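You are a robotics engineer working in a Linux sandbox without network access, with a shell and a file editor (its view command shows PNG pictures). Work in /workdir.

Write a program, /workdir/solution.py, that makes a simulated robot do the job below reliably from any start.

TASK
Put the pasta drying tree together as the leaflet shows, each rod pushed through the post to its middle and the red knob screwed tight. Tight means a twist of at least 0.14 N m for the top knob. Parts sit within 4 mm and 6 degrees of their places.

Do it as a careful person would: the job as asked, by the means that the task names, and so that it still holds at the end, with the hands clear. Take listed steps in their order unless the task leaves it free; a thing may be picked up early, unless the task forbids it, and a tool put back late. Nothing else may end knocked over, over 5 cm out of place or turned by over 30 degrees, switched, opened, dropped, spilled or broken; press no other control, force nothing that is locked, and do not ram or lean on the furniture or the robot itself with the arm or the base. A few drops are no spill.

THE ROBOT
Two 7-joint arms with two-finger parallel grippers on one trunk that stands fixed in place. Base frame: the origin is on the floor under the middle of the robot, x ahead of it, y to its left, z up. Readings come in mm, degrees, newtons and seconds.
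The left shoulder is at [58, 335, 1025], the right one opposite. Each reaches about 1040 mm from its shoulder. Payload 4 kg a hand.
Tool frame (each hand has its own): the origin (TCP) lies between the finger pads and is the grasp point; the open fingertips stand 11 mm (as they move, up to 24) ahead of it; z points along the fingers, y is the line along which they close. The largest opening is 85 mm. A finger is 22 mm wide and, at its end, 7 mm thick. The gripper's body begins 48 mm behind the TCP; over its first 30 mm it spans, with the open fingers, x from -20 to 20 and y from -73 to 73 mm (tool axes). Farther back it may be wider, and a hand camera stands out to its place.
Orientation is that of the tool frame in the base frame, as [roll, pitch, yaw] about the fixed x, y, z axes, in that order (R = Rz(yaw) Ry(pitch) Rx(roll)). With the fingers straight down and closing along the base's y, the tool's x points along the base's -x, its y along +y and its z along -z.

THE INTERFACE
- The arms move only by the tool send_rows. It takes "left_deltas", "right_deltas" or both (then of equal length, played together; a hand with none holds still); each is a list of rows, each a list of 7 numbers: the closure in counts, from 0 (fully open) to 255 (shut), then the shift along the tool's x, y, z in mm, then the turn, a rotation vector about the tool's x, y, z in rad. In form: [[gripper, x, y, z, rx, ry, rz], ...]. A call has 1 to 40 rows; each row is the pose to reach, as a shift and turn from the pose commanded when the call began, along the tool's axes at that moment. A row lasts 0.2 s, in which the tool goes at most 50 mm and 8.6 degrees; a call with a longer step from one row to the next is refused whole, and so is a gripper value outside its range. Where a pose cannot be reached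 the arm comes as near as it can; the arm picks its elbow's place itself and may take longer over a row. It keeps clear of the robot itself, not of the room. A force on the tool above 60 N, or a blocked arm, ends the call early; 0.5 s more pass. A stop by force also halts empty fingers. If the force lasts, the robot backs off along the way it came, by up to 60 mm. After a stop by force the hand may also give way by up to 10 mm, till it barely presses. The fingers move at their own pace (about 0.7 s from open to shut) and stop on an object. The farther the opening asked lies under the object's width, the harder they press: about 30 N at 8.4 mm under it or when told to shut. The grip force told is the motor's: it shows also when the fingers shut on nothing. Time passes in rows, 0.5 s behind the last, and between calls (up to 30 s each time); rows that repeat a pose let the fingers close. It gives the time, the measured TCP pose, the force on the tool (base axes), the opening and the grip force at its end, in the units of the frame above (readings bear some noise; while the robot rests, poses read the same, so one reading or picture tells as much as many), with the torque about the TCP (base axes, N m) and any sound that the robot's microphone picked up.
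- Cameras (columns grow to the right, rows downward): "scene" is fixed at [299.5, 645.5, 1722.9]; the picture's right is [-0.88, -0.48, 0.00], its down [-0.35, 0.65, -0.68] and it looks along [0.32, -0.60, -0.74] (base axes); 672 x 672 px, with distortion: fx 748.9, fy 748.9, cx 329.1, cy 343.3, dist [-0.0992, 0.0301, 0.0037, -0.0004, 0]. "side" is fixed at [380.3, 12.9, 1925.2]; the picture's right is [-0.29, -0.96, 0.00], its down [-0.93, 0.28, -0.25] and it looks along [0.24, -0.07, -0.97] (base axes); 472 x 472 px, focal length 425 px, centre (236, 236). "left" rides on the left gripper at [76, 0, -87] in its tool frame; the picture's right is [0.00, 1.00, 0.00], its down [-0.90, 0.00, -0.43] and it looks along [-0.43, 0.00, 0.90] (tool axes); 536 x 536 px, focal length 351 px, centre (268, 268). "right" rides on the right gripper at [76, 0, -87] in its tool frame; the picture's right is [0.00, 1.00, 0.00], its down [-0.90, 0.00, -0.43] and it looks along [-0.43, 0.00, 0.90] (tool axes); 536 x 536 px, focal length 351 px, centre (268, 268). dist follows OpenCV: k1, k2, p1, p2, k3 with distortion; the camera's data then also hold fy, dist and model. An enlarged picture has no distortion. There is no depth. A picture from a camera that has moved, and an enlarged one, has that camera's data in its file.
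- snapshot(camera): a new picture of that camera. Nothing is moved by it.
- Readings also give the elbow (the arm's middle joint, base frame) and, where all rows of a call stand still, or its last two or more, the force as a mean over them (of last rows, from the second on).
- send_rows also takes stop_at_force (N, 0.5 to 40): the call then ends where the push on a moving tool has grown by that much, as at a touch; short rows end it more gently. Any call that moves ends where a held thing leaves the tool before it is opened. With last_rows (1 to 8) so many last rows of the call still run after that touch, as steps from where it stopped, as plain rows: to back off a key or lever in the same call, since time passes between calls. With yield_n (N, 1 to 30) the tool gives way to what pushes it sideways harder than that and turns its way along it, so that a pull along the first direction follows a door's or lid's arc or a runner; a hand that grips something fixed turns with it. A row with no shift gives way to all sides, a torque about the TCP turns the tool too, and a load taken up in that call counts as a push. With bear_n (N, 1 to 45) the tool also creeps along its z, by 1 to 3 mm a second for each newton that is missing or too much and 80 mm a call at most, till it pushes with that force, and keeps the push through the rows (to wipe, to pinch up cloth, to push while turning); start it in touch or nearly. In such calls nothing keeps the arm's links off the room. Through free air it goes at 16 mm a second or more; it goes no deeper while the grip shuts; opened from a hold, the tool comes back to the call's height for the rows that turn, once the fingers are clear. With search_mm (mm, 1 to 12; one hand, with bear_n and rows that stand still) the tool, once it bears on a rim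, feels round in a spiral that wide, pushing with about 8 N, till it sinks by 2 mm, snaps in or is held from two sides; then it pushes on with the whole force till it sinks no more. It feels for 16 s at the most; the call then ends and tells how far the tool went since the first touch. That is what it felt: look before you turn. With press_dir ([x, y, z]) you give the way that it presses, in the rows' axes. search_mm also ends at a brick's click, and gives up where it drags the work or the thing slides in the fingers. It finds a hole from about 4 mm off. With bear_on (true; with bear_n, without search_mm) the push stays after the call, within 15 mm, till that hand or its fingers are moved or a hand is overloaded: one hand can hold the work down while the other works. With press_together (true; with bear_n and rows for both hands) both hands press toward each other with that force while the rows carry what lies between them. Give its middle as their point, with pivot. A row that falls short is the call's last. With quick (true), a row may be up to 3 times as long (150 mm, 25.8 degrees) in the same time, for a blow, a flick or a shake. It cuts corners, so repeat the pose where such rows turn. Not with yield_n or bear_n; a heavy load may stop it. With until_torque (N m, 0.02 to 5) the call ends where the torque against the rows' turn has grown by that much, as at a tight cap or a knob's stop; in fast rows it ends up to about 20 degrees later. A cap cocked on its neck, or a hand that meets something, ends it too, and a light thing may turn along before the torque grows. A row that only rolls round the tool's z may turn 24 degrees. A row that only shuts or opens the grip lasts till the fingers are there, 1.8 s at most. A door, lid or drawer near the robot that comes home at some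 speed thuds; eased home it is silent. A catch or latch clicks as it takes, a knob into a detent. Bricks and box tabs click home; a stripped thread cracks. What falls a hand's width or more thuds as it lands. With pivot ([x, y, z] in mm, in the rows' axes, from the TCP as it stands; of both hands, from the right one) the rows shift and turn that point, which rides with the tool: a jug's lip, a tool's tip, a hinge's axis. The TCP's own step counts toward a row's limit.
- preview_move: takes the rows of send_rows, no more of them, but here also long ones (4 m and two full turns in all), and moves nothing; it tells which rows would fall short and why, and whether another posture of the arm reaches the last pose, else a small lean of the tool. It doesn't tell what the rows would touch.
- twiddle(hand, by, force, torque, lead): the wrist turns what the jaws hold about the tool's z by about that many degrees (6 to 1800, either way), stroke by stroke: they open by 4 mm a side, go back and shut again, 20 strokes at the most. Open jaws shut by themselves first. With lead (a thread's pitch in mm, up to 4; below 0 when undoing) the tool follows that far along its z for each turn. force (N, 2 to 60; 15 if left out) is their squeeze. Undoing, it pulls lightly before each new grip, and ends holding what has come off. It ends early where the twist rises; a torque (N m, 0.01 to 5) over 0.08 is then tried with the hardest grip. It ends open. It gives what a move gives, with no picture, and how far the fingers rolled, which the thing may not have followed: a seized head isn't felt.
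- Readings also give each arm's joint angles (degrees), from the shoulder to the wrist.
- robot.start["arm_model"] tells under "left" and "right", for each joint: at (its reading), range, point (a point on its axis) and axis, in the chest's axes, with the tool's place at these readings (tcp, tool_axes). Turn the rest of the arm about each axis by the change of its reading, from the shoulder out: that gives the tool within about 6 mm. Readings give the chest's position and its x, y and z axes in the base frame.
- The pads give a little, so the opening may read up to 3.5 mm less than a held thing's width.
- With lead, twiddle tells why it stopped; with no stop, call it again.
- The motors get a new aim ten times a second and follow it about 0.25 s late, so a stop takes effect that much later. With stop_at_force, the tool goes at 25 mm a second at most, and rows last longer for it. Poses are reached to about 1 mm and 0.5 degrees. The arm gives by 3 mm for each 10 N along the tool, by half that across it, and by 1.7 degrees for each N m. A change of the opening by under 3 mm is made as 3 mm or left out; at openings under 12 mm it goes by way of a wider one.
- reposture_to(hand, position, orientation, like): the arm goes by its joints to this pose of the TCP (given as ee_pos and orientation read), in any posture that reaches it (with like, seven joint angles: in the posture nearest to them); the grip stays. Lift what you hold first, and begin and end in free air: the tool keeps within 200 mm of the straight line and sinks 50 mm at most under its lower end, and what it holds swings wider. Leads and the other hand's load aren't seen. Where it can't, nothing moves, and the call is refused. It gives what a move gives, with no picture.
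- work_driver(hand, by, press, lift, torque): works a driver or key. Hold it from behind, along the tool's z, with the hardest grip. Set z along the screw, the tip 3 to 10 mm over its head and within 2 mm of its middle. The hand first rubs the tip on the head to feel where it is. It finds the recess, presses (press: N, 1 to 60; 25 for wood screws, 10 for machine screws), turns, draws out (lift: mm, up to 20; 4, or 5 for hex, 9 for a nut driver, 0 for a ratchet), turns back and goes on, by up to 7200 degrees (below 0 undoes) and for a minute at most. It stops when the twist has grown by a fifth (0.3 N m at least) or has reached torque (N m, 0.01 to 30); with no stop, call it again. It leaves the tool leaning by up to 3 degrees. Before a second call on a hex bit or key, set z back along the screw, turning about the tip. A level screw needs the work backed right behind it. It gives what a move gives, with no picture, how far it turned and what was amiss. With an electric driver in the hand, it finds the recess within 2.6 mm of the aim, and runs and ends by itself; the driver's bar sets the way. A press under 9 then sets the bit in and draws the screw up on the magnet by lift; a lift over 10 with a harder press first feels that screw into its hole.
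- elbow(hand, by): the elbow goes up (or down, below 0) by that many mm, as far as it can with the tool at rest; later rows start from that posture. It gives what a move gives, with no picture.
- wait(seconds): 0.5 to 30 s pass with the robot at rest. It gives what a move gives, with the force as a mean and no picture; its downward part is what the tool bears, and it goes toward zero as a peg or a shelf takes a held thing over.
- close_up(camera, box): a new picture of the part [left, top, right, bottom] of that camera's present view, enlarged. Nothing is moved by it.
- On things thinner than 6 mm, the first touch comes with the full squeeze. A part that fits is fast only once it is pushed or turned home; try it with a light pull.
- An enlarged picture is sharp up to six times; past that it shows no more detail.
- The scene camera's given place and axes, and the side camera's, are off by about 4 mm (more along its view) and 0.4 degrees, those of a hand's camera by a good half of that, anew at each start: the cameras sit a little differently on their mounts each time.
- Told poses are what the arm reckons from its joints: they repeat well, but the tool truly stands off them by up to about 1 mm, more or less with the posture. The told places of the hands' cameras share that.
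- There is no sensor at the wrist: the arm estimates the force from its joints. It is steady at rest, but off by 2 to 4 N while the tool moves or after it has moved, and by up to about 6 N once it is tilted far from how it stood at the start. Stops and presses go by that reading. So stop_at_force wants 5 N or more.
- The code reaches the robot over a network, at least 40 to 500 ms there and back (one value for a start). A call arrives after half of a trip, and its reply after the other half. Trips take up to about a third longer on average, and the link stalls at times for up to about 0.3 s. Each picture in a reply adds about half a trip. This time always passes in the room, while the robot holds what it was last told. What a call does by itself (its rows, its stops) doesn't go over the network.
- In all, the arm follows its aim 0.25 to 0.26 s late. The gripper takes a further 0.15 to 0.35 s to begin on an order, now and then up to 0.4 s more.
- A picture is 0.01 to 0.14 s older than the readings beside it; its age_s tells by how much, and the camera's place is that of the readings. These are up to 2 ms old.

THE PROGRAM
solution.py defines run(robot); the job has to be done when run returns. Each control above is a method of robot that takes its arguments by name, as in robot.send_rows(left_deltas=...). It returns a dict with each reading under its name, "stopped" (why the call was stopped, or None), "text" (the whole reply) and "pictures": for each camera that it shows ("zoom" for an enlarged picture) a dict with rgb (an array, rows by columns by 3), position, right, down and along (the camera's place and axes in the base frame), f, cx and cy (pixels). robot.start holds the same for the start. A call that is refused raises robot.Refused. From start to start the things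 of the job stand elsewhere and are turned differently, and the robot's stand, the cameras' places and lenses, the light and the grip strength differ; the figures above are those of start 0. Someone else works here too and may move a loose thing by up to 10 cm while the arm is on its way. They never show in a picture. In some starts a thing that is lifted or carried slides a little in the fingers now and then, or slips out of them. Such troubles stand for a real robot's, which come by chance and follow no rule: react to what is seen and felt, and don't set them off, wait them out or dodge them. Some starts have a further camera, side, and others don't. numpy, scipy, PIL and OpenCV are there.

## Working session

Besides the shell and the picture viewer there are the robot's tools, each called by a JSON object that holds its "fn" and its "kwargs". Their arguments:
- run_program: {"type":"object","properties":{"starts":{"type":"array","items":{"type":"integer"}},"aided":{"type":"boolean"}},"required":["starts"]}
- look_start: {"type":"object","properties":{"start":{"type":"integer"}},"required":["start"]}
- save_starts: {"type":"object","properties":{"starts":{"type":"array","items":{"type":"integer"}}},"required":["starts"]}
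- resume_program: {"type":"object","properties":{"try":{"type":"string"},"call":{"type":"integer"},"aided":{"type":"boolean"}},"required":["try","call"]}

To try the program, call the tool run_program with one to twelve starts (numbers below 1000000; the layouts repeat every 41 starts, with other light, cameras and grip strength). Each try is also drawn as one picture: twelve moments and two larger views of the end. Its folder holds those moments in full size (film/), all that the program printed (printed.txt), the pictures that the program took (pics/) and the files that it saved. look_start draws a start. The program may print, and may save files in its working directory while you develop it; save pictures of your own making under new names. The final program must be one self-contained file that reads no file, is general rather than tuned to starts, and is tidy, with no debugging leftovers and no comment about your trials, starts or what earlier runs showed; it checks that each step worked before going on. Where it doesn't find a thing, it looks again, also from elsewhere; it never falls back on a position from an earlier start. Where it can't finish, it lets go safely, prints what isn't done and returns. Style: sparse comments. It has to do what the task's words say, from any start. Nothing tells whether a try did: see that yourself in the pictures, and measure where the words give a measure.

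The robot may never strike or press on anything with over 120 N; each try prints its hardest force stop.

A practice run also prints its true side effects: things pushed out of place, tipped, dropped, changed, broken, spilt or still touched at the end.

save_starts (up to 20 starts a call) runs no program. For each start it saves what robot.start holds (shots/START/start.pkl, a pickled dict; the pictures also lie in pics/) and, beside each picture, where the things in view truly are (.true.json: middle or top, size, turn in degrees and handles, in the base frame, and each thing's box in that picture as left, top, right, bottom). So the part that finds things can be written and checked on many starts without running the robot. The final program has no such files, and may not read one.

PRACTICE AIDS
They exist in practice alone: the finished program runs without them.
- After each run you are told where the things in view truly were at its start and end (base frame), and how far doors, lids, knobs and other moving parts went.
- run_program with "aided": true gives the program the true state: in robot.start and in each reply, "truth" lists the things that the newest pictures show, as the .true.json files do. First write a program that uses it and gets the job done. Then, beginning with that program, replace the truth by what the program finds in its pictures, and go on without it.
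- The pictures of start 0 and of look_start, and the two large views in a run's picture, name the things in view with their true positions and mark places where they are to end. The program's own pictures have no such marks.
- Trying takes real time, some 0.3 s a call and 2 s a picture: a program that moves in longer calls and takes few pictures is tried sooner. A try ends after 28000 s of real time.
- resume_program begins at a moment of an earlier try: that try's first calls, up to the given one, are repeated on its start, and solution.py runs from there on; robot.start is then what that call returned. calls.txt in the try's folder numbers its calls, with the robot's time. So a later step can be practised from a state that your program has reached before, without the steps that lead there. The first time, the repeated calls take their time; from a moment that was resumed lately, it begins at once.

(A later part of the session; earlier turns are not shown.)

```bash
cd /workdir; cat dev/debug.py; cat dev/sum.sh; cat dev/build.sh
```

```text
# ---- dev hooks
import time as _t, traceback as _tb, json as _json
np.set_printoptions(precision=1, suppress=True, linewidth=200)
_LOG = open('log.txt', 'w')
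_TRUTH = {}
_N = [0]
def log(*a):
    print(*a, file=_LOG, flush=True)
def _draw(v, parts, tag):
    im = v.rgb[..., ::-1].astype(np.uint8).copy()
    for part in parts:
        if part is not None:
            p, n = v.edges(part, part.pose)
            for u in v.project(apply(part.pose, p)):
                cv2.circle(im, tuple((u * 16).astype(int).tolist()), 12, (0, 255, 0), -1, cv2.LINE_AA, 4)
    _N[0] += 1
    cv2.imwrite(f'v{_N[0]:03d}_{tag}.jpg', im)
def _err(part):
    name, c = {Foot: ('marble foot', -15), Post: ('drilled post', 131), Rod: ('drying rod', 0), Knob: ('top knob', 20), Lump: ('top knob', 0)}[type(part)]
    ts = _TRUTH.get(name)
    if not ts: return ''
    return min((apply(part.pose, c * UP) - t['centre'] for t in ts), key=np.linalg.norm)
class _Spy:
    def __init__(s, r): s.r = r; s.start = r.start; s.Refused = r.Refused; s.calls = 0; s.time = 0; s.q = {}
    def __getattr__(s, k):
        f = getattr(s.r, k)
        def g(**kw):
            s.calls += 1
            try: rep = f(**kw)
            except s.Refused as e:
                log('  REFUSED', k, e, kw.get('hand'), s.q.get(kw.get('hand')), np.array(kw.get('like', [])), np.array(kw.get('position', []))); raise
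            dt = rep.get('time', s.time) - s.time; s.time = rep.get('time', s.time)
            if k == 'reposture_to':
                q = np.array(rep[kw['hand'] + '_joint angles']); dq = np.abs(q - s.q.get(kw['hand'], q)).max()
                s.note = f'dq {dq:.0f} dt {dt:.1f} miss {np.abs(q - kw["like"]).max():.0f}'
            for h in ('left', 'right'):
                if h + '_joint angles' in rep: s.q[h] = np.array(rep[h + '_joint angles'])
            if rep.get('truth'):
                _TRUTH.clear()
                for t in rep['truth']: _TRUTH.setdefault(t['name'], []).append(t)
            if k == 'preview_move':
                if 'fall short' in rep['text']: log('  preview', s.calls, rep['text'][:200].replace('\n', ' '))
            else:
                extra = [l for l in rep['text'].split('\n') if l and not l.startswith(('time', 'left_', 'right_', 'chest', 'left joints', 'right joints'))] if k not in ('snapshot', 'close_up') else []
                h = kw.get('hand') or ('left' if 'left_deltas' in kw else 'right')
                if extra or k == 'reposture_to' or 'until_torque' in kw or 'stop_at_force' in kw:
                    log(f'  {s.calls} {k[:4]} {h[0]}', rep.get(h + '_ee_pos'), 'F', rep.get(h + '_wrist_force'), 'M', rep.get(h + '_ft_torque'), rep.get(h + '_finger_gap'), np.round(rep.get(h + '_joint angles', [])).astype(int), ' '.join(extra)[:160], s.note if k == 'reposture_to' else '')
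            return rep
        return g
_views = []
def _wrap(cls, name, after=None):
    f = getattr(cls, name)
    def g(self, *a, **k):
        t0 = _t.process_time(); n = len(_views)
        try: r = f(self, *a, **k)
        except Trouble as e:
            log(f'!! {name} call {self.robot.calls} t={self.robot.time}: {e}')
            if after and name in ('gauge', 'grasp', 'measure_rods', 'knob_gap'): after(self, None, _views[n:], *a)
            raise
        except Exception:
            log(_tb.format_exc()); raise
        if name != 'travel': log(f'{name} call {self.robot.calls} t={self.robot.time} cpu {_t.process_time() - t0:.1f}', after(self, r, _views[n:], *a) if after else '')
        return r
    setattr(cls, name, g)
_look = Scene.look
def look(self, *a, **k):
    v = _look(self, *a, **k); _views.append(v)
    if len(_views) > 20: _views[-21] = None
    if len(_views) > 6 and _views[-7]: _views[-7].slopes = {}
    return v
Scene.look = look
_pol = polish
_SH = [None]
def polish(*a, **k):
    _SH[0] = r = _pol(*a, **k); return r
def _sh(): return np.round(100 * _SH[0]).astype(int).tolist()
import pickle as _pk
def _light(v):
    return dict(png=cv2.imencode('.png', v.rgb.astype(np.uint8))[1], lens=v.lens, camera=v.camera, tool=v.tool, name=v.arm.name,
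                screens=[(getattr(t, 'name', ''), id(t), b) for t, b in v.screens])
def _dump(tag, vs, parts, **k):
    _pk.dump(dict(views=[_light(v) for v in vs], parts=[(type(p).__name__, id(p), p.pose) for p in parts], truth=dict(_TRUTH), **k),
             open(f'd{_N[0]:03d}_{tag}.pkl', 'wb'))
def _unmoved(self, r, vs, arm, pts):
    for v in vs: _draw(v, [self.post, arm.held], 'unmoved')
    return f'{r} {_sh()} base {_err(self.post)} held {_err(arm.held)}'
def _gauge(self, r, vs, arm, base, pts):
    _dump('gauge', vs, [base, arm.held], prior=arm.pose @ self._grip, tool=arm.pose)
    for v in vs: _draw(v, [base, arm.held], 'gauge')
    return f'{_sh()} rel {_err(arm.held) - _err(base) if len(_err(base)) and len(_err(arm.held)) else ""} base {_err(base)} held {_err(arm.held)} grip {twist_between(self._grip, arm.grip)} basetilt {tilt(base.pose):.1f}'
def _grasp(self, r, vs, plan):
    self._grip = plan.grip
    for v in vs: _draw(v, [plan.part], 'grasp')
    return f'{_sh()} {_err(plan.part)} gap {plan.arm.gap}'
def _plan(self, p, vs, *a):
    return p and f'{p.arm.name} {p.hold} cost {p.cost:.0f} at {p.part.middle} pick {bearing(p.pick[:3,2]):.0f}/{np.degrees(-np.arcsin(.9999*p.pick[2,2])):.0f} place {bearing(p.place[:3,2]):.0f}/{np.degrees(-np.arcsin(p.place[2,2])):.0f} roll {np.degrees(np.arcsin(p.place[2,1])):.0f}'
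def _ident(self, r, vs, views):
    for v in views: _draw(v, self.parts() + self.boards, 'survey')
    for v in vs: _draw(v, [self.knob], 'knob')
    return f'{bool(r)} foot {self.foot.middle} {bearing(self.foot.pose[:3,0]):.0f} post {self.post and self.post.middle} standing {self.standing} loose {len(self.loose)} odd {[r.middle for r in self.loose if abs(r.middle[2]-769)>.1]} fitted {len(self.fitted)} knob {self.knob and (self.knob.middle, round(tilt(self.knob.pose)), _err(self.knob))}'
def _meas(self, r, vs, arm, idx, *a):
    idx = [i for i in idx if i < len(self.fitted)]
    _dump('rods', vs, [self.post] + [self.fitted[i] for i in idx], idx=idx)
    for v in vs: _draw(v, [self.post] + [self.fitted[i] for i in idx], 'rods')
    return f'{_sh()} {np.array(self.offsets)} {[_err(self.fitted[i]) for i in idx]}'
def _gap(self, r, vs, arm):
    for v in vs: _draw(v, [self.post, self.knob], 'gap')
    return f'{_sh()} {r} {[(t["centre"], t["yaw"]) for t in _TRUTH.get("top knob", []) + _TRUTH.get("drilled post", [])]}'
def _watch(self, r, vs, arm, pts, course, *a):
    z = (arm.pose @ CAMERA)[:3, 2]
    return f'{arm.name} wanted {course:.0f} got {bearing(z):.0f}/{-np.degrees(np.arcsin(z[2])) - 11:.0f} q {np.round(arm.read("joint angles")).astype(int)}'
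_wrap(Job, 'gauge', _gauge); _wrap(Scene, 'grasp', _grasp); _wrap(Job, 'plan_for', _plan); _wrap(Job, 'identify', _ident)
_wrap(Job, 'unmoved', _unmoved); _wrap(Job, 'measure_rods', _meas); _wrap(Job, 'knob_gap', _gap); _wrap(Scene, 'watch', _watch)
_wrap(Job, 'widest_stroke', lambda s, r, v: (r[0].name, *r[1:]))
for _n in ('prepare', 'stand_post', 'thread_rod', 'place_knob', 'screw_knob', 'lay_out', 'fetch_knob', 'let_go', 'check_rods'): _wrap(Job, _n)
def _quiet(name):
    f = getattr(Scene, name)
    def g(self, arm, *a, **k):
        t0 = _t.process_time(); r = f(self, arm, *a, **k)
        if not r or _t.process_time() - t0 > 1.5: log(f'  {name} {arm.name} {r} call {self.robot.calls} cpu {_t.process_time() - t0:.1f}')
        return r
    setattr(Scene, name, g)
for _n in ('glide', 'swing', 'reach'): _quiet(_n)
def _lag(arm): return np.degrees(Rotation.from_matrix(arm.pose[:3, :3] @ arm.goal[:3, :3].T).as_rotvec())[2]
_play = Arm.play
def play(self, poses, **o):
    r = _play(self, poses, **o)
    if self.opening == Knob.opening and 2 <= len(poses) <= 4 and not o and self.goal[2, 3] > 1000: log('idle', self.read('ft_torque')[2], f'{_lag(self):.2f}')
    return r
Arm.play = play
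def _ft(self, r, vs, arm):
    if _N[0] % 5 == 0 or r: _draw(vs[0], [self.foot], 'foot')
    return f'{r} {_sh()} {bearing(self.foot.pose[:3, 0]):.1f} Mz {self.other(arm).read("ft_torque")[2]} lag {_lag(self.other(arm)):.2f} N {self.other(arm).read("finger_force")} {[t["yaw"] for t in _TRUTH.get("marble foot", [])]}'
_wrap(Job, 'foot_turned', _ft)
_wrap(Job, 'shift_rod', lambda s, r, v, i: f'{i}')
_wrap(Scene, 'travel')
_run = run
def run(robot):
    spy = _Spy(robot); _run(spy); print('time', spy.time, 'calls', spy.calls, 'cpu', round(_t.process_time()), 'MB', __import__('resource').getrusage(0).ru_maxrss // 1000)
#!/bin/bash
for d in "$@"; do echo == $d gauges $(awk '/^gauge/{n++} /^(thread_rod|stand_post|place_knob)/{printf "%d ", n; n=0}' $d/log.txt) shifts $(grep ^shift_rod $d/log.txt | awk '{printf "%s ", $NF}') refused $(grep -c REFUSED $d/log.txt) footturn $(grep -c 'foot_turned.*True' $d/log.txt) blind $(grep -c 'foot_turned.*\[\[[0-5]\?[0-9]\]\]' $d/log.txt)
grep -E '^!!|^lay_out' $d/log.txt | cut -c1-150
awk '/^idle/{a+=$2; b+=$3; k++} /^foot_turned/{for(i=1;i<=NF;i++) {if($i=="Mz") s+=$(i+1); if($i=="lag") l+=$(i+1); if($i=="N") N=$(i+1)}; n++} /^knob_gap/{ if(n) {match($0,/\]\] [-0-9.e]+/); g=substr($0,RSTART+3,5); match($0,/1016.0\], [-0-9.]+/); y=substr($0,RSTART+9,RLENGTH-9); printf "%.2f/%.2f g%s y%s | ", s/n-a/(k+1e-9), (l/n-b/(k+1e-9))/1.7, g, y}; s=0;n=0;l=0} END{print "N", N, k}' $d/log.txt
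done
#!/bin/bash
cd /workdir
python3 - "$@" <<'P'
import glob,sys
s='\n\n'.join(open(f).read() for f in sorted(glob.glob('src/[a-z]_*.py')))
for extra in sys.argv[1:]: s+=open(f'dev/{extra}.py').read()
compile(s,'solution.py','exec'); open('solution.py','w').write(s); print(len(s.split('\n')),'lines')
P
```

```bash
cd /workdir; sed -n 1,630p src/g_job.py
```

```text
# ---------------------------------------------------------------- the job

ENTRY = ROD_HALF + POST_HALF
CENTRED = (2.2, 2.5, 2.8, 2.8)
DIP = 0.016
TIGHT = 0.15


class Job(Scene):
    def __init__(self, robot):
        super().__init__(robot)
        self.standing = False
        self.offsets, self.finished = [], 0

    def hole(self, i):
        return self.post.pose @ frame(HOLES[i] * UP, hole_axis(i))

    def bore(self, i, rod, way):
        """Where a rod ends that goes this way through a hole. It dips a little, so the post's play can't jam it."""
        hole = self.hole(i)
        axis = hole[:3, 2] * np.sign(hole[:3, 2] @ rod.axis)
        return frame(hole[:3, 3] + .3 * UP, axis - DIP * np.sign(axis @ way) * UP, rod.pose[:3, 0])

    def seat(self):
        return shifted(self.foot.pose, -SOCKET_DEPTH * UP)

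    def top(self):
        return apply(self.post.pose if self.standing else self.seat(), POST_LENGTH * UP)

    def straighten(self):
        """Takes the post to stand upright in the foot, with its rods in it."""
        self.post.pose = self.seat()
        for i, rod in enumerate(self.fitted):
            rod.pose = along(self.hole(i), self.offsets[i])

    def follow_post(self):
        self.foot.pose = squared_up(pose(np.r_[self.post.pose[:2, 3], self.foot.middle[2]], self.post.pose[:3, :3]),
                                    self.post.pose)

    def knob_is_on(self):
        return bool(self.standing and self.knob and tilt(self.knob.pose) < 15
                    and np.linalg.norm(self.knob.pose[:3, 3] - self.top() - 4 * UP) < 9)

    def nearer_arm(self, place):
        return min(self.arms, key=lambda arm: np.linalg.norm(place - arm.shoulder))

    # Looking round

    def pictures(self, sights):
        views = []
        for arm, place, course, elevation, distance in sights:
            try:
                self.watch(arm, np.array([place]), course, elevation, distance, self.parts() + self.boards)
                views.append(self.look(arm, things=[self.post] + self.fitted if self.standing else []))
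            except NoWay:
                continue
        return views

    def lookouts(self):
        """Rounds of views: over each board, then round the foot, then far out."""
        centre = self.foot.middle if self.foot else np.array([700, 0, TABLE + FOOT_HEIGHT])
        places = [centre + 260 * arm.side * Y for arm in self.arms]
        if len(self.boards) == 2:
            places = sorted((.85 * board.middle + .15 * centre + 20 * UP for board in self.boards), key=lambda p: -p[1])
        yield [(arm, place, course * arm.side, elevation, 490) for arm, place in zip(self.arms, places)
               for course, elevation in ((0, 72), (-50, 57))]
        yield [(arm, centre + 60 * arm.side * Y, course * arm.side, elevation, 440) for arm in self.arms
               for course, elevation in ((-70, 50), (-20, 60))]
        yield [(arm, place + 280 * arm.side * Y + 40 * X, course * arm.side, 58, 520)
               for arm, place in zip(self.arms, places) for course in (35, -5)]

    def prepare(self):
        """Finds the foot and the boards, and sets both cameras right by the foot."""
        views = []
        for sights in self.lookouts():
            views += self.pictures(sights)
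            self.foot = find_foot(views)
            if self.foot:
                break
        else:
            raise Trouble("the foot isn't to be seen")
        self.boards = find_boards(views, self.foot)
        behind = max([self.foot.middle[0] + 200] + [board.corners()[:, 0].max() + 20 for board in self.boards])
        leaflet = block(pose(self.foot.middle * Y), (behind, -330, 0), (behind + 300, 330, TABLE + 290))
        self.unseen = self.unseen[:1] + [leaflet]
        for arm in self.arms:
            views = []
            for course, elevation, distance, roll in ((-65, 48, 320, 0), (-25, 68, 320, -80), (-15, 55, 270, 0)):
                self.watch(arm, self.foot.corners()[1::2], course * arm.side, elevation, distance, [self.foot],
                           roll=roll * arm.side)
                views.append(self.look(arm, self.foot.corners(), []))
            calibrate(views, self.foot)
        self.survey()
        self.unseen = [leaflet]

    def survey(self, rounds=1):
        """Finds anew where everything is, from more and more sides while something is missing."""
        views = []
        for n, sights in enumerate(self.lookouts(), 1):
            views += self.pictures(sights)
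            if n >= rounds and len(views) > 1 and self.identify(views):
                return

    def identify(self, views):
        if not shown_twice(refit(views, self.foot, 6, 3), .55):
            foot = find_foot(views)
            if not foot:
                return False
            self.foot.pose = squared_up(foot.pose, self.foot.pose)
        boards = find_boards(views, self.foot)
        self.boards = boards if len(boards) >= len(self.boards) else self.boards
        if self.standing:
            self.straighten()
            if self.finished < 8:
                self.notice_rod()
        elif not self.notice_post(views):
            self.post = find_post(views)
        wanted = 8 - len(self.fitted)
        heights = [TABLE + 29] + [TABLE + 100] * (len(views) > 4 and self.standing)
        self.loose = find_rods(views, self.fitted, heights)[:wanted] if wanted else []
        for part in self.loose + [self.post] * bool(self.post and not self.standing):
            part.settle()
        self.locate_knob(views)
        return self.post and self.knob and len(self.loose) == wanted

    def notice_post(self, views):
        """Whether the post stands in the foot, and which way round."""
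        fits = []
        for quarter in (0, 90):
            post = Post(nudged(self.seat(), (0, 0, 0, 0, 0, quarter)))
            for view in views:
                view.screens = [(thing, box) for thing, box in view.screens if thing is not self.post]
            sweep(views, post, post.pose, (0, 4, 1), (1, 4, 1), (2, 6, 1))
            shares = polish(views, (post, post.pose, (1.5, 1.5, 2, .5, .5, 1)), slack=1)[0]
            if np.sort(shares)[-min(len(views), 2)] > .55 and abs(post.pose[2, 3] - self.seat()[2, 3]) < 3.5:
                fits.append((shares.sum(), post))
        if fits:
            self.post, self.standing = max(fits, key=lambda fit: fit[0])[1], True
            self.follow_post()
            self.straighten()
        return self.standing

    def notice_rod(self):
        """Looks from the side whether a rod was left in the next hole."""
        i = self.finished
        if len(self.fitted) == i:
            self.fitted.append(Rod(self.hole(i)))
            self.offsets.append(0.0)
        try:
            self.review_rods([i], int(ENTRY))
        except Missing:
            del self.fitted[i], self.offsets[i]

    def locate_knob(self, views):
        spots = [place for place in red_spots(views)
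                 if place[2] < TABLE + 75 or np.linalg.norm((place - self.foot.middle)[:2]) < 150]
        if self.knob_is_on() or self.knob and any(np.linalg.norm(place - self.knob.middle) < 9 for place in spots):
            return
        self.knob, tried = None, []
        for place in spots:
            if len(tried) < 3 and not self.knob and all(np.linalg.norm(place - old) > 25 for old in tried):
                tried.append(place)
                self.knob = self.examine_knob(place)
        if not self.knob and self.finished == 8:
            arm = self.nearer_arm(self.top())
            self.watch(arm, self.around_top(), -70 * arm.side, 14, 300, [self.post] + self.fitted)
            with suppress(Missing):
                self.knob_gap(arm)

    def examine_knob(self, place):
        points = Knob(pose(place - Knob.centre * UP)).corners()
        near, views = self.nearer_arm(place), []
        for arm, swing in ((near, 45), (near, -45), (near, 0), (self.other(near), 0)):
            try:
                self.watch(arm, points, bearing(place - arm.shoulder) + swing, 38, 270, self.boards)
            except NoWay:
                continue
            views.append(self.look(arm, points))
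            knob = orient_knob(views, place) if len(views) > 2 else None
            if knob:
                knob.settle()
                return knob
        return None

    # Handling

    def plan_for(self, kind, spots, leads, extra=(), side=0):
        """A plan for a part of this kind, best from one side. One that can't be taken as it lies is laid out anew."""
        for _ in range(4):
            parts = [part for part in [self.post, self.knob] + self.loose if isinstance(part, kind)]
            if not parts:
                raise Trouble(f'no {kind.name} is to be seen')
            handy = [part for part in parts if side * (part.middle - self.foot.middle)[1] > 0]
            plan = handy and self.choose(handy, spots, leads, extra) or self.choose(parts, spots, leads, extra)
            if plan:
                return plan
            moved = any(self.lay_out(part, spots, leads, extra) for part in parts)
            if not (moved or kind is Knob and self.fetch_knob()):
                break
        raise Trouble(f"the {kind.name} can't be taken the right way")

    def rests(self, part):
        """Frames in which a part can rest in a free place on a board."""
        things = [box for board in self.boards for box in board.blocks()[1:]]
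        things += [box for thing in self.parts() if thing is not part for box in thing.blocks()]
        knob = isinstance(part, Knob)
        places = []
        for board, x, y in itertools.product(self.boards, (-110, -50, 0, 110) if knob else (0,), (-95, -80, 0, 80)):
            place, way = apply(board.pose, (x, y, 0)), board.pose[:3, 0] * np.sign(board.pose[0, 0])
            room = clearance([frame(place + part.width / 2 * UP - part.centre * way, way)],
                             skin(part.blocks(pose())), things)[0]
            if room > 12:
                places.append((min(room, 40) + min(np.linalg.norm(place - self.foot.middle), 200) - place[0] / 3,
                               place, way))
        places = sorted(places, key=lambda place: -place[0])[:2]
        if knob:
            yield from (pose(place) for _, place, _ in places)
        swings = (180, 150, -150, 120, -120, 0, 30, -30) if knob else (0,)
        for (_, place, way), swing in itertools.product(places, swings):
            axis = turn(UP, swing) @ way
            yield frame(place + part.width / 2 * UP - part.centre * axis, axis)

    def lay_out(self, part, spots, leads, extra):
        """Moves a part to where it can be taken the right way."""
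        options, place = [], part.pose
        for rest in list(self.rests(part)):
            part.pose = rest
            sequel = self.choose([part], spots, leads, extra)
            part.pose = place
            plan = sequel and self.choose([part], [rest], [40 * UP])
            if plan:
                options.append(plan._replace(cost=plan.cost + sequel.cost))
            if plan and plan.cost < -30:
                break
        if not options:
            return False
        plan = min(options, key=lambda option: option.cost)
        self.bring(plan)
        self.set_down(plan.arm, plan.place)
        self.knob = None if part is self.knob else self.knob
        self.survey()
        return True

    def fetch_knob(self):
        """Takes the knob out of a corner any way round, and puts it down in the open."""
        lump = self.knob = Lump(self.knob)
        try:
            rests = [shifted(rest, KNOB_RADIUS * UP) for rest in self.rests(lump) if tilt(rest) < 1]
            plan = self.choose([lump], rests, [40 * UP] * len(rests))
            if not plan:
                return False
            self.bring(plan)
            self.set_down(plan.arm, plan.place)
        finally:
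            self.knob = None
        self.survey()
        return True

    def attend(self, plan, points, elevation, distance, skip):
        """Has the other hand's camera watch from the side."""
        helper, across = self.other(plan.arm), plan.place[:3, 1]
        course = bearing(across * np.sign(across @ (points.mean(0) - helper.shoulder)))
        self.watch(helper, points, course, elevation, distance, skip, placed(plan.place, plan.arm.hand()))

    def gauge(self, arm, base, points):
        """Measures the held part and what it goes into together, through both cameras."""
        part = arm.held
        if self.standing:
            self.straighten()
        views = [self.look(self.other(arm), points), self.look(arm, points)]
        shares = fit_held(views, self.foot, self.standing and self.post, part, arm.pose)
        if shares.min() < .55:
            raise Trouble(f"the {(base, part)[shares.argmin()].name} isn't where it should be")
        arm.grip = inv(arm.pose) @ part.pose

    def dither(self, arm, misses):
        """A sideways shift that grows with the misses, about along the line of sight, where a fit is least sure."""
        sight, axis = arm.held.middle - (self.other(arm).pose @ CAMERA)[:3, 3], arm.held.axis
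        way = turn(axis, self.rng.uniform(-35, 35)) @ unit(sight - sight @ axis * axis)
        return way * 1.5 * max(misses // 2, 0) * (-1) ** misses

    def unmoved(self, arm, points):
        """Whether the post and the rod in the hand still show where they are taken to be."""
        view = self.look(self.other(arm), points)
        return all(polish([view], (part, pose(part.middle), (1, 1, 1, .5, .5, .5)))[0, 0] > .55
                   for part in (self.post, arm.held))

    def inspect(self, arm, points):
        """A picture of the standing tree, with the post fitted to it."""
        self.straighten()
        view = self.look(arm, points)
        facing = frame(self.post.pose[:3, 3], UP, view.eye - self.post.middle)
        if track([view], self.post, facing, (1.5, 1.5, .5, .3, .3, .4), (1, 12, .7), (0, 5, 1))[0] < .4:
            raise Trouble("the post isn't where it should be")
        self.follow_post()
        return view

    # The steps

    def ready_knob(self):
        """Sees to it that the knob can still be taken, right way up, once the rods stand over it."""
        half = ROD_HALF / np.sqrt(2) + 15
        diagonal = nudged(self.seat(), (0, 0, 0, 0, 0, 45))
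        crown = block(diagonal, (-half, -half, HOLES[0] - 20), (half, half, HOLES[-1] + 10))
        if not self.knob_is_on():
            self.plan_for(Knob, [pose(self.top() + 7 * UP)], [35 * UP], [crown])

    def stand_post(self):
        if self.standing:
            return
        plan = self.plan_for(Post, [self.seat()], [(SOCKET_DEPTH + 35) * UP])
        arm, post = plan.arm, plan.part
        self.bring(plan)
        points = np.vstack([self.foot.corners()[1::2], apply(post.pose, [0 * UP, 90 * UP])])
        self.attend(plan, points, 32, 320, [self.foot, post])
        for attempt in range(7):
            self.gauge(arm, self.foot, points)
            seat = shifted(squared_up(self.seat(), post.pose), self.dither(arm, attempt - 1))
            above = arm.carrying(shifted(seat, (SOCKET_DEPTH + 4) * UP))
            arm.go(above, step=10)
            if attempt:
                arm.feel(arm.carrying(shifted(seat, -3 * UP)), 8, 2)
                if post.pose[2, 3] < seat[2, 3] + 3:
                    break
                arm.go(above, step=10)
        else:
            raise Trouble("the post doesn't go into the foot")
        self.release(arm)
        if not self.notice_post([self.look(self.other(arm), post.corners(), [self.foot])]):
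            raise Trouble("the post doesn't stand in the foot")

    def thread_rod(self, i):
        self.straighten()
        ways = Rod(self.hole(i)).frames()
        side = np.sign(wrap(bearing(self.foot.middle) - bearing(ways[0][:3, 2]), 180))
        plan = self.plan_for(Rod, ways, [-(ENTRY + 30) * way[:3, 2] for way in ways], side=side)
        arm, rod = plan.arm, plan.part
        self.bring(plan)
        heights = np.clip(HOLES[i] + np.array([-50, 50]), 30, POST_LENGTH)
        near_hole = apply(self.post.pose, list(itertools.product(*[(-POST_HALF, POST_HALF)] * 2, heights)))
        route = [apply(T, [-ROD_HALF * UP, ROD_HALF * UP]) for T in (rod.pose, rod.pose, plan.place @ plan.grip)]
        self.attend(plan, np.vstack([near_hole[::3], *route]), 22, 380, [self.post, rod])
        for attempt in range(8):
            self.gauge(arm, self.post, np.vstack([near_hole, apply(rod.pose, [-175 * UP, 175 * UP])]))
            bore = shifted(self.bore(i, rod, rod.axis), self.dither(arm, attempt))
            lead, mouth, inside = (arm.carrying(along(bore, depth - ENTRY)) for depth in (-30, -5, 14))
            if (np.array(apart(arm.goal, lead)) > (7, 3)).any():
                arm.go(lead, step=10)
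                continue
            if not (arm.feel(mouth, 7, 5) or arm.feel(inside, 6, 2)) and self.unmoved(
                    arm, np.vstack([near_hole, rod.corners()])):
                break
            arm.go(lead, step=10)
        else:
            raise Trouble(f"rod {i + 1} doesn't go into the post")
        self.loose.remove(rod)
        self.fitted.append(rod)
        self.offsets.append(0.0)
        arm.source = None
        pads = apply(inv(arm.grip), 12 * UP)[2]
        arm.feel(shifted(inside, (ENTRY - 14 - max(pads + 36, 0)) * bore[:3, 2]), 7, 5)
        self.offsets[i] = self.offset(i)
        self.release(arm)
        self.measure_rods(self.other(arm), [i])

    def offset(self, i):
        hole = self.hole(i)
        return (self.fitted[i].middle - hole[:3, 3]) @ hole[:3, 2]

    def span(self, indices):
        return np.vstack([apply(self.hole(i), (self.offsets[i] + np.array([[-165], [165]])) * UP) for i in indices])

    def measure_rods(self, arm, indices, reach=30):
        view = self.inspect(arm, self.span(indices))
        for i in indices:
            rod, hole = self.fitted[i], self.hole(i)
            rod.pose = along(hole, self.offsets[i])
            if fit_threaded(view, rod, hole, reach) + ridge(view, rod) < .9:
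                raise Missing(f"rod {i + 1} isn't to be seen in the post")
            self.offsets[i] = self.offset(i)

    def review_rods(self, indices, reach=30):
        """Measures parallel rods from across and above them: from two places, and from a third if those disagree."""
        across = np.cross(self.hole(indices[0])[:3, 2], UP)
        course, readings = bearing(across * np.sign(across[0])), []
        arm = self.arms[int(course > 0)]
        for swing in (0, 5, -5):
            self.watch(arm, self.span(indices), course + swing, 48 + swing, 370, [self.post] + self.fitted)
            self.measure_rods(arm, indices, reach)
            readings.append(list(self.offsets))
            if swing and np.ptp(readings, axis=0).max() < 1.5:
                break
        self.offsets = np.median(readings, axis=0).tolist()
        self.straighten()

    def shift_rod(self, i):
        """Slides a fitted rod toward its middle."""
        self.straighten()
        rod, plans = self.fitted[i], []
        shift = self.hole(i)[:3, 3] - rod.middle
        for way, hold, arm in itertools.product(rod.frames(), Rod.pushes, self.arms):
            ways = self.usable(arm, hold, rod.opening, [way], [shift], self.obstacles(rod), range(-90, 91, 15), 1)
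            plans += [Plan(cost, arm, rod, hold, rod.opening, grip, tool, shifted(tool, shift), shift)
                      for cost, grip, tool, _ in ways]
        if not plans:
            raise Trouble(f"rod {i + 1} can't be reached")
        plan = min(plans, key=lambda plan: plan.cost - plan.hold.height / 10)
        arm = plan.arm
        arm.opening = rod.opening
        self.travel(arm, along(plan.pick, -STANDOFF), plan.pick, plan.place)
        self.close_on(arm, rod, plan.pick)
        arm.source = None
        bore = self.bore(i, rod, shift)
        arm.go(arm.carrying(along(bore, -shift @ bore[:3, 2])))
        arm.feel(arm.carrying(bore), 7, 3)
        self.offsets[i] = self.offset(i)
        self.release(arm)

    def fit_rod(self, i):
        if len(self.fitted) == i:
            self.thread_rod(i)
        for attempt in range(6):
            if attempt or CENTRED[-1] <= abs(self.offsets[i]) < POST_HALF:
                self.review_rods([i])
            if abs(self.offsets[i]) < CENTRED[-1]:
                self.finished = i + 1
                return
            self.shift_rod(i)
        raise Trouble(f"rod {i + 1} can't be brought to its middle")

    def check_rods(self):
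        for allowed in CENTRED:
            for first in (0, 1):
                self.review_rods(range(first, 8, 2))
            astray = np.flatnonzero(np.abs(self.offsets) > allowed)
            if not len(astray):
                return
            for i in astray:
                self.shift_rod(i)
        raise Trouble("the rods don't all stay at their middles")

    def around_top(self):
        return self.top() + list(itertools.product((-22, 22), (-22, 22), (-35, 70)))

    def place_knob(self):
        self.straighten()
        self.post.riders = self.fitted[-2:]
        plan = self.plan_for(Knob, [pose(self.top() + 7 * UP)], [35 * UP])
        arm, knob = plan.arm, plan.part
        self.bring(plan)
        self.attend(plan, self.around_top(), 14, 270, [self.post, knob] + self.fitted)
        for attempt in range(7):
            self.gauge(arm, self.post, self.around_top())
            seat = frame(self.top() + self.dither(arm, attempt - 1), self.post.axis, knob.pose[:3, 0])
            above = arm.carrying(along(seat, STUD + 4))
            arm.go(above, step=10)
            if attempt:
                arm.feel(arm.carrying(along(seat, 5)), 5, 1)
                if knob.pose[2, 3] < seat[2, 3] + STUD - 2.5:
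                    break
                arm.go(above, step=10)
        else:
            raise Trouble("the knob doesn't go onto the stud")
        self.release(arm)
        self.knob_gap(self.other(arm))

    def knob_gap(self, arm):
        """How far the knob stands over the post."""
        view = self.inspect(arm, self.around_top())
        self.knob = self.knob or Knob(pose())
        self.knob.pose = frame(self.top() + 4 * UP, self.post.axis)
        sweep([view], self.knob, self.knob.pose, (2, 10, .5))
        if polish([view], (self.knob, self.knob.pose, (.4, .4, 3, 2, 2, 0)))[0, 0] < .5 or not self.knob_is_on():
            self.knob = None
            raise Missing("the knob isn't on the stud")
        return (self.knob.pose[:3, 3] - self.top()) @ self.post.axis

    def gap_under_hand(self, arm):
        """The knob's gap while an open hand is round it. The hand draws back if it hides too much."""
        with suppress(Missing):
            return self.knob_gap(self.other(arm))
        place = arm.goal
        arm.go(along(place, -45), step=20)
        gap = self.knob_gap(self.other(arm))
        arm.go(place, step=10)
        return gap

    def widest_stroke(self):
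        """The arm that can turn the knob farthest in one go, and the courses between which it can."""
        hand, blocks, strokes = skin(hand_blocks(Knob.opening)), self.obstacles(self.knob), []
        courses = np.arange(120, -121, -10)
        for arm, hold in itertools.product(self.arms, Knob.holds[:2]):
            tools = [pose(self.top()) @ gripping(hold, course) for course in courses]
            leads = [shifted(along(T, -STANDOFF), STUD * UP) for T in tools]
            comfort = np.array(list(map(arm.comfort, tools, leads))) * (clearance(tools, hand, blocks) > 3)
            for a, b in itertools.combinations(range(len(courses)), 2):
                if b - a < 11 and comfort[a:b + 1].min() > 5:
                    ease = min(comfort[a:b + 1].min(), 25) - abs(courses[[a, b]].mean() + 25 * arm.side) / 5
                    merit = courses[a] - courses[b] + ease + hold.pitch - 100 * arm.shuns(leads[a])
                    strokes.append((merit, arm, hold, courses[a], courses[b]))
        if not strokes:
            raise Trouble("the knob can't be turned")
        return max(strokes, key=lambda stroke: stroke[0])[1:]

    def foot_turned(self, arm):
        """Whether the foot has gone round with the knob."""
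        before = self.foot.pose
        view = self.look(arm, self.foot.corners())
        seen = track([view], self.foot, before, (1, 1, .3, 0, 0, 1), (5, 14, .5), slack=1)[0] > .6
        if not seen or twist_between(before, self.foot.pose)[5] > -3:
            self.foot.pose = before
            return False
        self.straighten()
        return True

    def screw_knob(self):
        """Runs the knob down in strokes, then turns on in short steps till the twist stays up."""
        arm, hold, first, last = self.widest_stroke()
        helper, courses = self.other(arm), np.linspace(first, last, 10)

        def tool(course):
            return pose(self.top() + gap * UP) @ gripping(hold, course)

        def turn_to(course, step, **options):
            now = first + wrap(bearing(arm.goal[:3, 2]) - first)
            stops = [tool(c) for c in np.linspace(now, course, int(abs(course - now) / step) + 2)[1:]]
            return arm.play(between(arm.goal, stops, 20, 8.4), **options)

        def twists():
            for course in courses[1:]:
                if turn_to(course, 4):
                    raise Trouble('the hand was stopped while it turned the knob')
                yield arm.read('ft_torque')[2]

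        def holds_up(twist):
            # The readings are rough: the weaker they are, the more of them have to bear the twist out.
            felt.append(twist - idle)
            return self.foot_turned(helper) or sum(felt[-4:]) > 12 * TIGHT or sum(felt[-36:]) > 36 * TIGHT
        gap = 4
        swept = [box for course in courses[::3] for box in placed(tool(course), hand_blocks(Knob.opening))]
        self.watch(helper, self.around_top(), last - 50 if arm.side < 0 else first + 50, 14, 300,
                   [self.post, self.knob] + self.fitted, swept)
        gap = self.knob_gap(helper)
        arm.opening = Knob.opening
        self.travel(arm, along(tool(first), -STANDOFF), *map(tool, courses))
        arm.go(along(tool(first), -35))
        arm.exit = along(arm.goal, 35 - STANDOFF)
        if arm.feel(tool(first), 8):
            raise Trouble('the hand met something on its way to the knob')
        idle, advance, felt = np.mean(list(twists())), THREAD * (first - last) / 360, []
        strokes = int(gap / advance)
        for n in range(2 * strokes + 8):
            turn_to(first, 8)
            arm.exit = along(arm.goal, -STANDOFF)
            arm.jaws(0)
            if not arm.grips(self.knob):
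                raise Trouble("the knob isn't between the fingers")
            nearly_down = gap < (2 if n > strokes else .8)
            tight = nearly_down and any(map(holds_up, twists()))
            stopped = not nearly_down and turn_to(last, 7, until_torque=.45)
            arm.jaws(Knob.opening - 4)
            arm.exit = along(arm.goal, -STANDOFF)
            gap = self.gap_under_hand(arm) if stopped or n % 4 == 0 or gap < 1.5 else gap - advance
            if tight:
                return self.leave(arm)
        raise Trouble("the knob doesn't come tight")

    def fit_knob(self):
        if not self.knob_is_on():
            self.place_knob()
        self.screw_knob()

    def clear_hands(self):
        for arm in self.arms:
            self.travel(arm, arm.rest)

    def let_go(self):
        """Puts down what a hand still holds and takes the hands out of the work."""
        for arm in self.arms:
            part = arm.held
            if part and not arm.grips(part):
                arm.held = None
                self.knob = None if part is self.knob else self.knob
                self.loose = [rod for rod in self.loose if rod is not part]
            if arm.held and arm.source is not None:
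                self.leave(arm)
                self.travel(arm, shifted(arm.source @ inv(arm.grip), 40 * UP))
                self.set_down(arm, arm.source @ inv(arm.grip))
            elif arm.held:
                self.release(arm)
            elif arm.opening == 0:
                arm.jaws((part or Knob).opening)
            self.leave(arm)


def run(robot):
    job = Job(robot)
    steps = [('find the parts', job.prepare), ('get the knob ready', job.ready_knob),
             ('stand the post', job.stand_post), *[(f'fit rod {i + 1}', partial(job.fit_rod, i)) for i in range(8)],
             ('screw the knob on', job.fit_knob), ('check the rods', job.check_rods),
             ('clear the hands', job.clear_hands)]
    for n, (name, step) in enumerate(steps):
        for attempt in range(7):
            try:
                if attempt:
                    job.let_go()
                if attempt and n:
                    job.survey(1 + attempt // 3)
                step()
                break
            except (Trouble, robot.Refused) as trouble:
                print(f'{name}: {trouble}')
        else:
            try:
                job.let_go()
                job.clear_hands()
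            except (Trouble, robot.Refused) as trouble:
                print(trouble)
            print('Not done:', ', '.join(name for name, _ in steps[n:]))
            return
    print('The tree is put together.')
```

```bash
cd /workdir; cat src/c_arm.py; cat dev/x_tight.py; ls runs | tail -50
```

```text
# ---------------------------------------------------------------- arms

UPPER_ARM, FOREARM, HAND = 420.8, 314.4, 309.5
LIMITS = np.array([[-170, 170], [-121, 121], [-150, 150], [10, 140], [-140, 140], [-112, 112], [-168, 168]])
SIGNS = {'left': np.array([-1, 1, 1, 1, 1, 1, 1]), 'right': np.array([1, 1, -1, 1, -1, 1, -1])}
CAMERA = pose((76, 0, -87), np.array([[0, 1, 0], [-.9026, 0, -.4305], [-.4305, 0, .9026]]).T)
WIDE = 85.0


def aim(target, course, elevation, distance, roll=0.0):
    """A tool pose whose camera looks down at a target, which shows a little above the picture's middle."""
    sight = stance(target, course, elevation)[:3, 2]
    T = stance(target - distance * sight, course, elevation + 11)
    return turned(frame(T[:3, 3], T[:3, 2], T[:3, 1]), sight, roll, T[:3, 3]) @ inv(CAMERA)


def link(a, b, radius):
    return block(frame(a, b - a), (-radius, -radius, 0), (radius, radius, np.linalg.norm(b - a)))


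def hand_blocks(gap):
    tip, y, span = 24 - 13 * (gap / WIDE) ** 2, gap / 2, 62 + 13 * gap / WIDE
    boxes = [((-20, -span, -98), (20, span, -50)), ((-38, -38, -160), (38, 38, -85)),
             ((-57, -22, -120), (-35, 22, -80)), ((66, -14, -114), (97, 14, -82)),
             ((35, -50, -160), (80, 50, -138)), ((-50, -50, -360), (50, 50, -160))]
    for s in (-1, 1):
        boxes += [((-11, s * y, tip - 12), (11, s * (y + 8), tip)),
                  ((-11, s * y, tip - 48), (11, s * (y + 14), tip - 12)),
                  ((-19, s * y, tip - 70), (19, s * (y + 32), tip - 48))]
    return [block(np.eye(4), a, b) for a, b in boxes]


def zyz(M):
    return np.stack([np.arctan2(M[:, 1, 2], M[:, 0, 2]), np.arccos(np.clip(M[:, 2, 2], -1, 1)),
                     np.arctan2(M[:, 2, 1], -M[:, 2, 0])], -1)


class Arm:
    def __init__(self, robot, name, readings):
        self.robot, self.name, self.readings = robot, name, readings
        self.side = 1 if name == 'left' else -1
        self.shoulder = np.array(readings['chest position']) + [60, 332 * self.side, 0]
        self.rest = stance([470, 470 * self.side, 1090], -15 * self.side, 55)
        self.goal, self.opening = self.pose, WIDE
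        self.mount = np.eye(4)
        self.held = self.grip = self.source = self.exit = None
        self.barred = []

    def read(self, key):
        return np.array(self.readings[f'{self.name}_{key}'], float)

    @property
    def pose(self):
        return pose(self.read('ee_pos'), Rotation.from_euler('xyz', self.read('orientation'), degrees=True).as_matrix())

    @property
    def gap(self):
        return float(self.read('finger_gap'))

    @property
    def joints(self):
        return self.read('joint angles')

    @property
    def cramped(self):
        return (np.clip(self.joints, *LIMITS.T) != self.joints).any()

    def grips(self, part):
        return -4 < self.gap - part.width < 3

    def links(self, joints):
        """For rows of joint angles, the frames at the far ends of the upper arm, the forearm and the hand."""
        angles, frames = joints * SIGNS[self.name], [np.tile(pose(self.shoulder), (len(joints), 1, 1))]
        for order, some, length in (('ZYZ', angles[:, :3], UPPER_ARM), ('Y', angles[:, 3:4], FOREARM),
                                    ('ZYZ', angles[:, 4:], HAND)):
            T = frames[-1].copy()
            T[:, :3, :3] = T[:, :3, :3] @ Rotation.from_euler(order, some, degrees=True).as_matrix()
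            frames.append(T @ pose(length * UP))
        return frames[1], frames[2], frames[3] * [-1, -1, 1, 1]

    def postures(self, T):
        """Joint angles that reach T, and how comfortable each is (below 0: of no use)."""
        line = T[:3, 3] - HAND * T[:3, 2] - self.shoulder
        reach = np.linalg.norm(line)
        bend = (reach ** 2 - UPPER_ARM ** 2 - FOREARM ** 2) / (2 * UPPER_ARM * FOREARM)
        if abs(bend) >= 1:
            return np.zeros((1, 7)), np.array([-99.0])
        axis = line / reach
        top = unit(UP - axis[2] * axis)
        swivel = np.radians(np.arange(-120, 121, 6))[:, None]
        run = (UPPER_ARM ** 2 + reach ** 2 - FOREARM ** 2) / (2 * reach)
        elbow = run * axis + np.sqrt(UPPER_ARM ** 2 - run ** 2) * (
            np.cos(swivel) * top + np.sin(swivel) * np.cross(axis, top))
        upper, fore = elbow / UPPER_ARM, (line - elbow) / FOREARM
        hinge = unit(np.cross(upper, fore))
        first = zyz(np.stack([np.cross(hinge, upper), hinge, upper], -1))
        wrist = zyz(np.stack([np.cross(hinge, fore), hinge, fore], 1) @ T[:3, :3] * [-1, -1, 1])
        joints = np.vstack([np.column_stack([first, np.full(len(first), np.arccos(bend)), w])
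                            for w in (wrist, wrist * [1, -1, 1] + [np.pi, 0, np.pi])])
        joints = wrap(np.degrees(joints) * SIGNS[self.name])
        room = np.minimum(joints - LIMITS[:, 0], LIMITS[:, 1] - joints).min(1)
        return joints, np.minimum(room, np.tile(np.minimum(elbow[:, 2] + 100, elbow[:, 1] * self.side + 200), 2) / 5)

    def comfort(self, *poses):
        return min(self.postures(T)[1].max() for T in poses)

    def ease(self, poses):
        """The postures for the first pose, and how comfortable the arm stays as it goes on through the others."""
        first, least = self.postures(poses[0])
        joints = first
        for T in poses[1:]:
            options, comfort = self.postures(T)
            nearest = np.linalg.norm(joints[:, None] - options, axis=2).argmin(1)
            joints, least = options[nearest], np.minimum(least, comfort[nearest])
        return first, least

    def shuns(self, *poses):
        """How often the hand has found no way to poses like these."""
        return sum((np.array(apart(T, barred)) < (45, 12)).all() for T in poses for barred in self.barred)

    def hand(self):
        """The hand's boxes in the tool's frame, with what it holds."""
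        return hand_blocks(self.held.width) + self.held.blocks(self.grip) if self.held else hand_blocks(self.opening)

    def blocks(self):
        T = self.pose
        wrist, elbow = T[:3, 3] - HAND * T[:3, 2], self.read('elbow')
        return placed(T, hand_blocks(max(self.gap, 0))) + [link(elbow, wrist, 55), link(self.shoulder, elbow, 60)]

    def carrying(self, T):
        """The tool pose that brings the held part to T."""
        return T @ inv(self.held.pose) @ self.goal

    def rows(self, poses):
        rows, last = [], np.zeros(3)
        for T in poses:
            twist = twist_between(self.goal, T)
            spin = np.radians(twist[3:])
            last = min(spin, spin - 2 * np.pi * unit(spin + 1e-12), key=lambda v: np.linalg.norm(v - last))
            rows.append([int(round(255 - 3 * self.opening)), *twist[:3].tolist(), *last.tolist()])
        return {self.name + '_deltas': rows}

    def note(self, reply, goal):
        self.readings.update(reply)
        self.goal = self.pose if reply['stopped'] or 'out of reach' in reply['text'] else goal
        if self.held and not self.grips(self.held):
            raise Trouble(f'the {self.held.name} slipped out of the {self.name} hand')
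        if self.held:
            self.held.pose = self.pose @ self.grip
        return reply['stopped']

    def play(self, poses, **options):
        """Runs through the poses; returns why the arm was stopped, if it was."""
        for i in range(0, len(poses), 40):
            piece = poses[i:i + 40]
            stopped = self.note(self.robot.send_rows(**self.rows(piece), **options), piece[-1])
            if stopped:
                return stopped
        return None

    def go(self, *stops, step=45.0):
        stopped = self.play(between(self.goal, stops, min(step, 35) if self.held else step, 8, ease=True))
        if stopped:
            raise Trouble(f'the {self.name} hand was stopped ({stopped})')
        if (np.array(apart(self.pose, stops[-1])) > (8, 4)).any():
            raise NoWay(f"the {self.name} hand didn't get where it was sent")

    def feel(self, stop, force, step=4.0):
        return self.play(between(self.goal, [stop], step, 2), stop_at_force=force)

    def jaws(self, opening):
        self.opening = opening
        self.play([self.goal])

    def bend(self, joints, goal=None):
        """Goes straight by the joints, in pieces along which the tool keeps near a line."""
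        if not self.held and abs(self.gap - self.opening) > 5:
            self.jaws(self.opening)
        steps = np.linspace(self.joints, joints, 9)
        tools = self.links(steps)[2]
        path = tools[:, :3, 3]
        bow = np.linalg.norm(path - np.linspace(path[0], path[-1], 9), axis=1).max()
        if bow > 110 or path[:, 2].min() < path[[0, -1], 2].min() - 30 or np.ptp(steps, axis=0).max() > 90:
            self.bend(steps[4])
            return self.bend(joints, goal)
        T = tools[-1] if goal is None else goal
        try:
            reply = self.robot.reposture_to(
                hand=self.name, position=T[:3, 3].tolist(), like=joints.tolist(),
                orientation=Rotation.from_matrix(T[:3, :3]).as_euler('xyz', degrees=True).tolist())
        except self.robot.Refused:
            raise NoWay(f"the {self.name} arm can't change its posture") from None
        if self.note(reply, T):
            raise Trouble(f'the {self.name} arm was stopped while it changed its posture')

    def follows(self, stops):
        for step, angle in ((70, 15), (140, 30), (300, 60)):
            poses = between(self.goal, stops, step, angle)
            if len(poses) <= 40:
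                return 'fall short' not in self.robot.preview_move(**self.rows(poses))['text']
        return False


def run(robot):
    spy = _Spy(robot)
    job = Job(spy)
    arm, helper = job.arms
    robot.start.setdefault('pictures', {})
    lens = dict(rgb=np.zeros((536, 536, 3)), f=351.0)
    spy.start = dict(robot.start, pictures=dict(left=lens, right=lens))
    hold = Knob.holds[0]
    first = bearing(arm.pose[:3, 2])
    base = (arm.pose @ inv(gripping(hold, first)))[:3, 3]
    print('first', first, 'base', base, arm.gap)
    job.foot = Foot(pose((base[0], base[1], 770), turn(UP, 9)))
    job.post = Post(job.seat()); job.standing = True
    arm.opening = 0
    def see():
        v = job.look(helper, job.foot.corners())
        sh = refit([v], job.foot, 6, 6)
        _draw(v, [job.foot], 'foot')
        return f"foot {bearing(job.foot.pose[:3, 0]):.2f} {sh[0]:.2f} truth " + str([(k[:6], t[0]['yaw'], t[0]['centre']) for k, t in _TRUTH.items() if k in ('marble foot', 'drilled post')])
    print(see())
    yaw0 = bearing(job.foot.pose[:3, 0]); done = False
    for stroke in range(4):
        course = first
        for piece in range(10):
            ts = [pose(base) @ gripping(hold, course - d) for d in (2, 4, 6, 8, 10)]
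            course -= 10; base = base - UP * THREAD / 36
            arm.play(ts)
            m1 = arm.read('ft_torque'); f1 = arm.read('wrist_force')
            rep = spy.wait(seconds=.5)
            print(stroke, piece, 'Mz', m1[2], rep['left_ft_torque'], f1, 'lag', np.round(twist_between(arm.goal, arm.pose), 1), see(), [l for l in rep['text'].split('\n') if 'sound' in l])
            if abs(bearing(job.foot.pose[:3, 0]) - yaw0) > 12: done = True; break
        arm.jaws(48)
        print('open', arm.read('ft_torque'), see())
        if done: break
        arm.play(between(arm.goal, [pose(base) @ gripping(hold, c) for c in np.linspace(course, first, 14)[1:]], 40, 8.5))
        arm.jaws(0)
        print('shut', arm.read('ft_torque'), see())
    arm.go(along(arm.goal, -80))
    # falling short
    T0 = helper.goal
    far = shifted(T0, 900 * UP)
    rep = spy.send_rows(**helper.rows(between(T0, [far], 40, 8)))
    helper.readings.update(rep)
    print('short', rep['stopped'], helper.pose[:3, 3], 'asked', far[:3, 3], [l for l in rep['text'].split('\n') if not l.startswith(('left_', 'right_', 'chest'))])
    P = helper.goal = helper.pose
    rep = spy.send_rows(**helper.rows(between(P, [shifted(P, -200 * UP)], 40, 8)))
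    helper.readings.update(rep)
    print('back', rep['stopped'], twist_between(shifted(P, -200 * UP), helper.pose), [l for l in rep['text'].split('\n') if not l.startswith(('left_', 'right_', 'chest'))])
    for d in (0, 10, 30, 60):
        q = helper.read('joint angles'); q[6] -= np.sign(q[6]) * d
        t = spy.time; helper.bend(q); print('bend', d, spy.time - t, helper.read('joint angles') - q)
029_start54
029_start55
030_start57
030_start58
030_start59
030_start60
031_start48
031_start57
032_start57
032_start82
032_start83
032_start86
033_start84
033_start85
033_start87
033_start88
034_start87
034_start89
034_start90
034_start91
035_start20
035_start21
035_start22
035_start23
037_start20
037_start21
037_start22
038_start22
039_start22
040_start24
040_start25
040_start26
040_start27
041_start28
041_start29
041_start30
041_start31
042_start32
042_start33
042_start34
042_start35
043_start33
043_start36
043_start37
043_start38
044_start33
044_start36
045_start33
045_start36
045_start77
```

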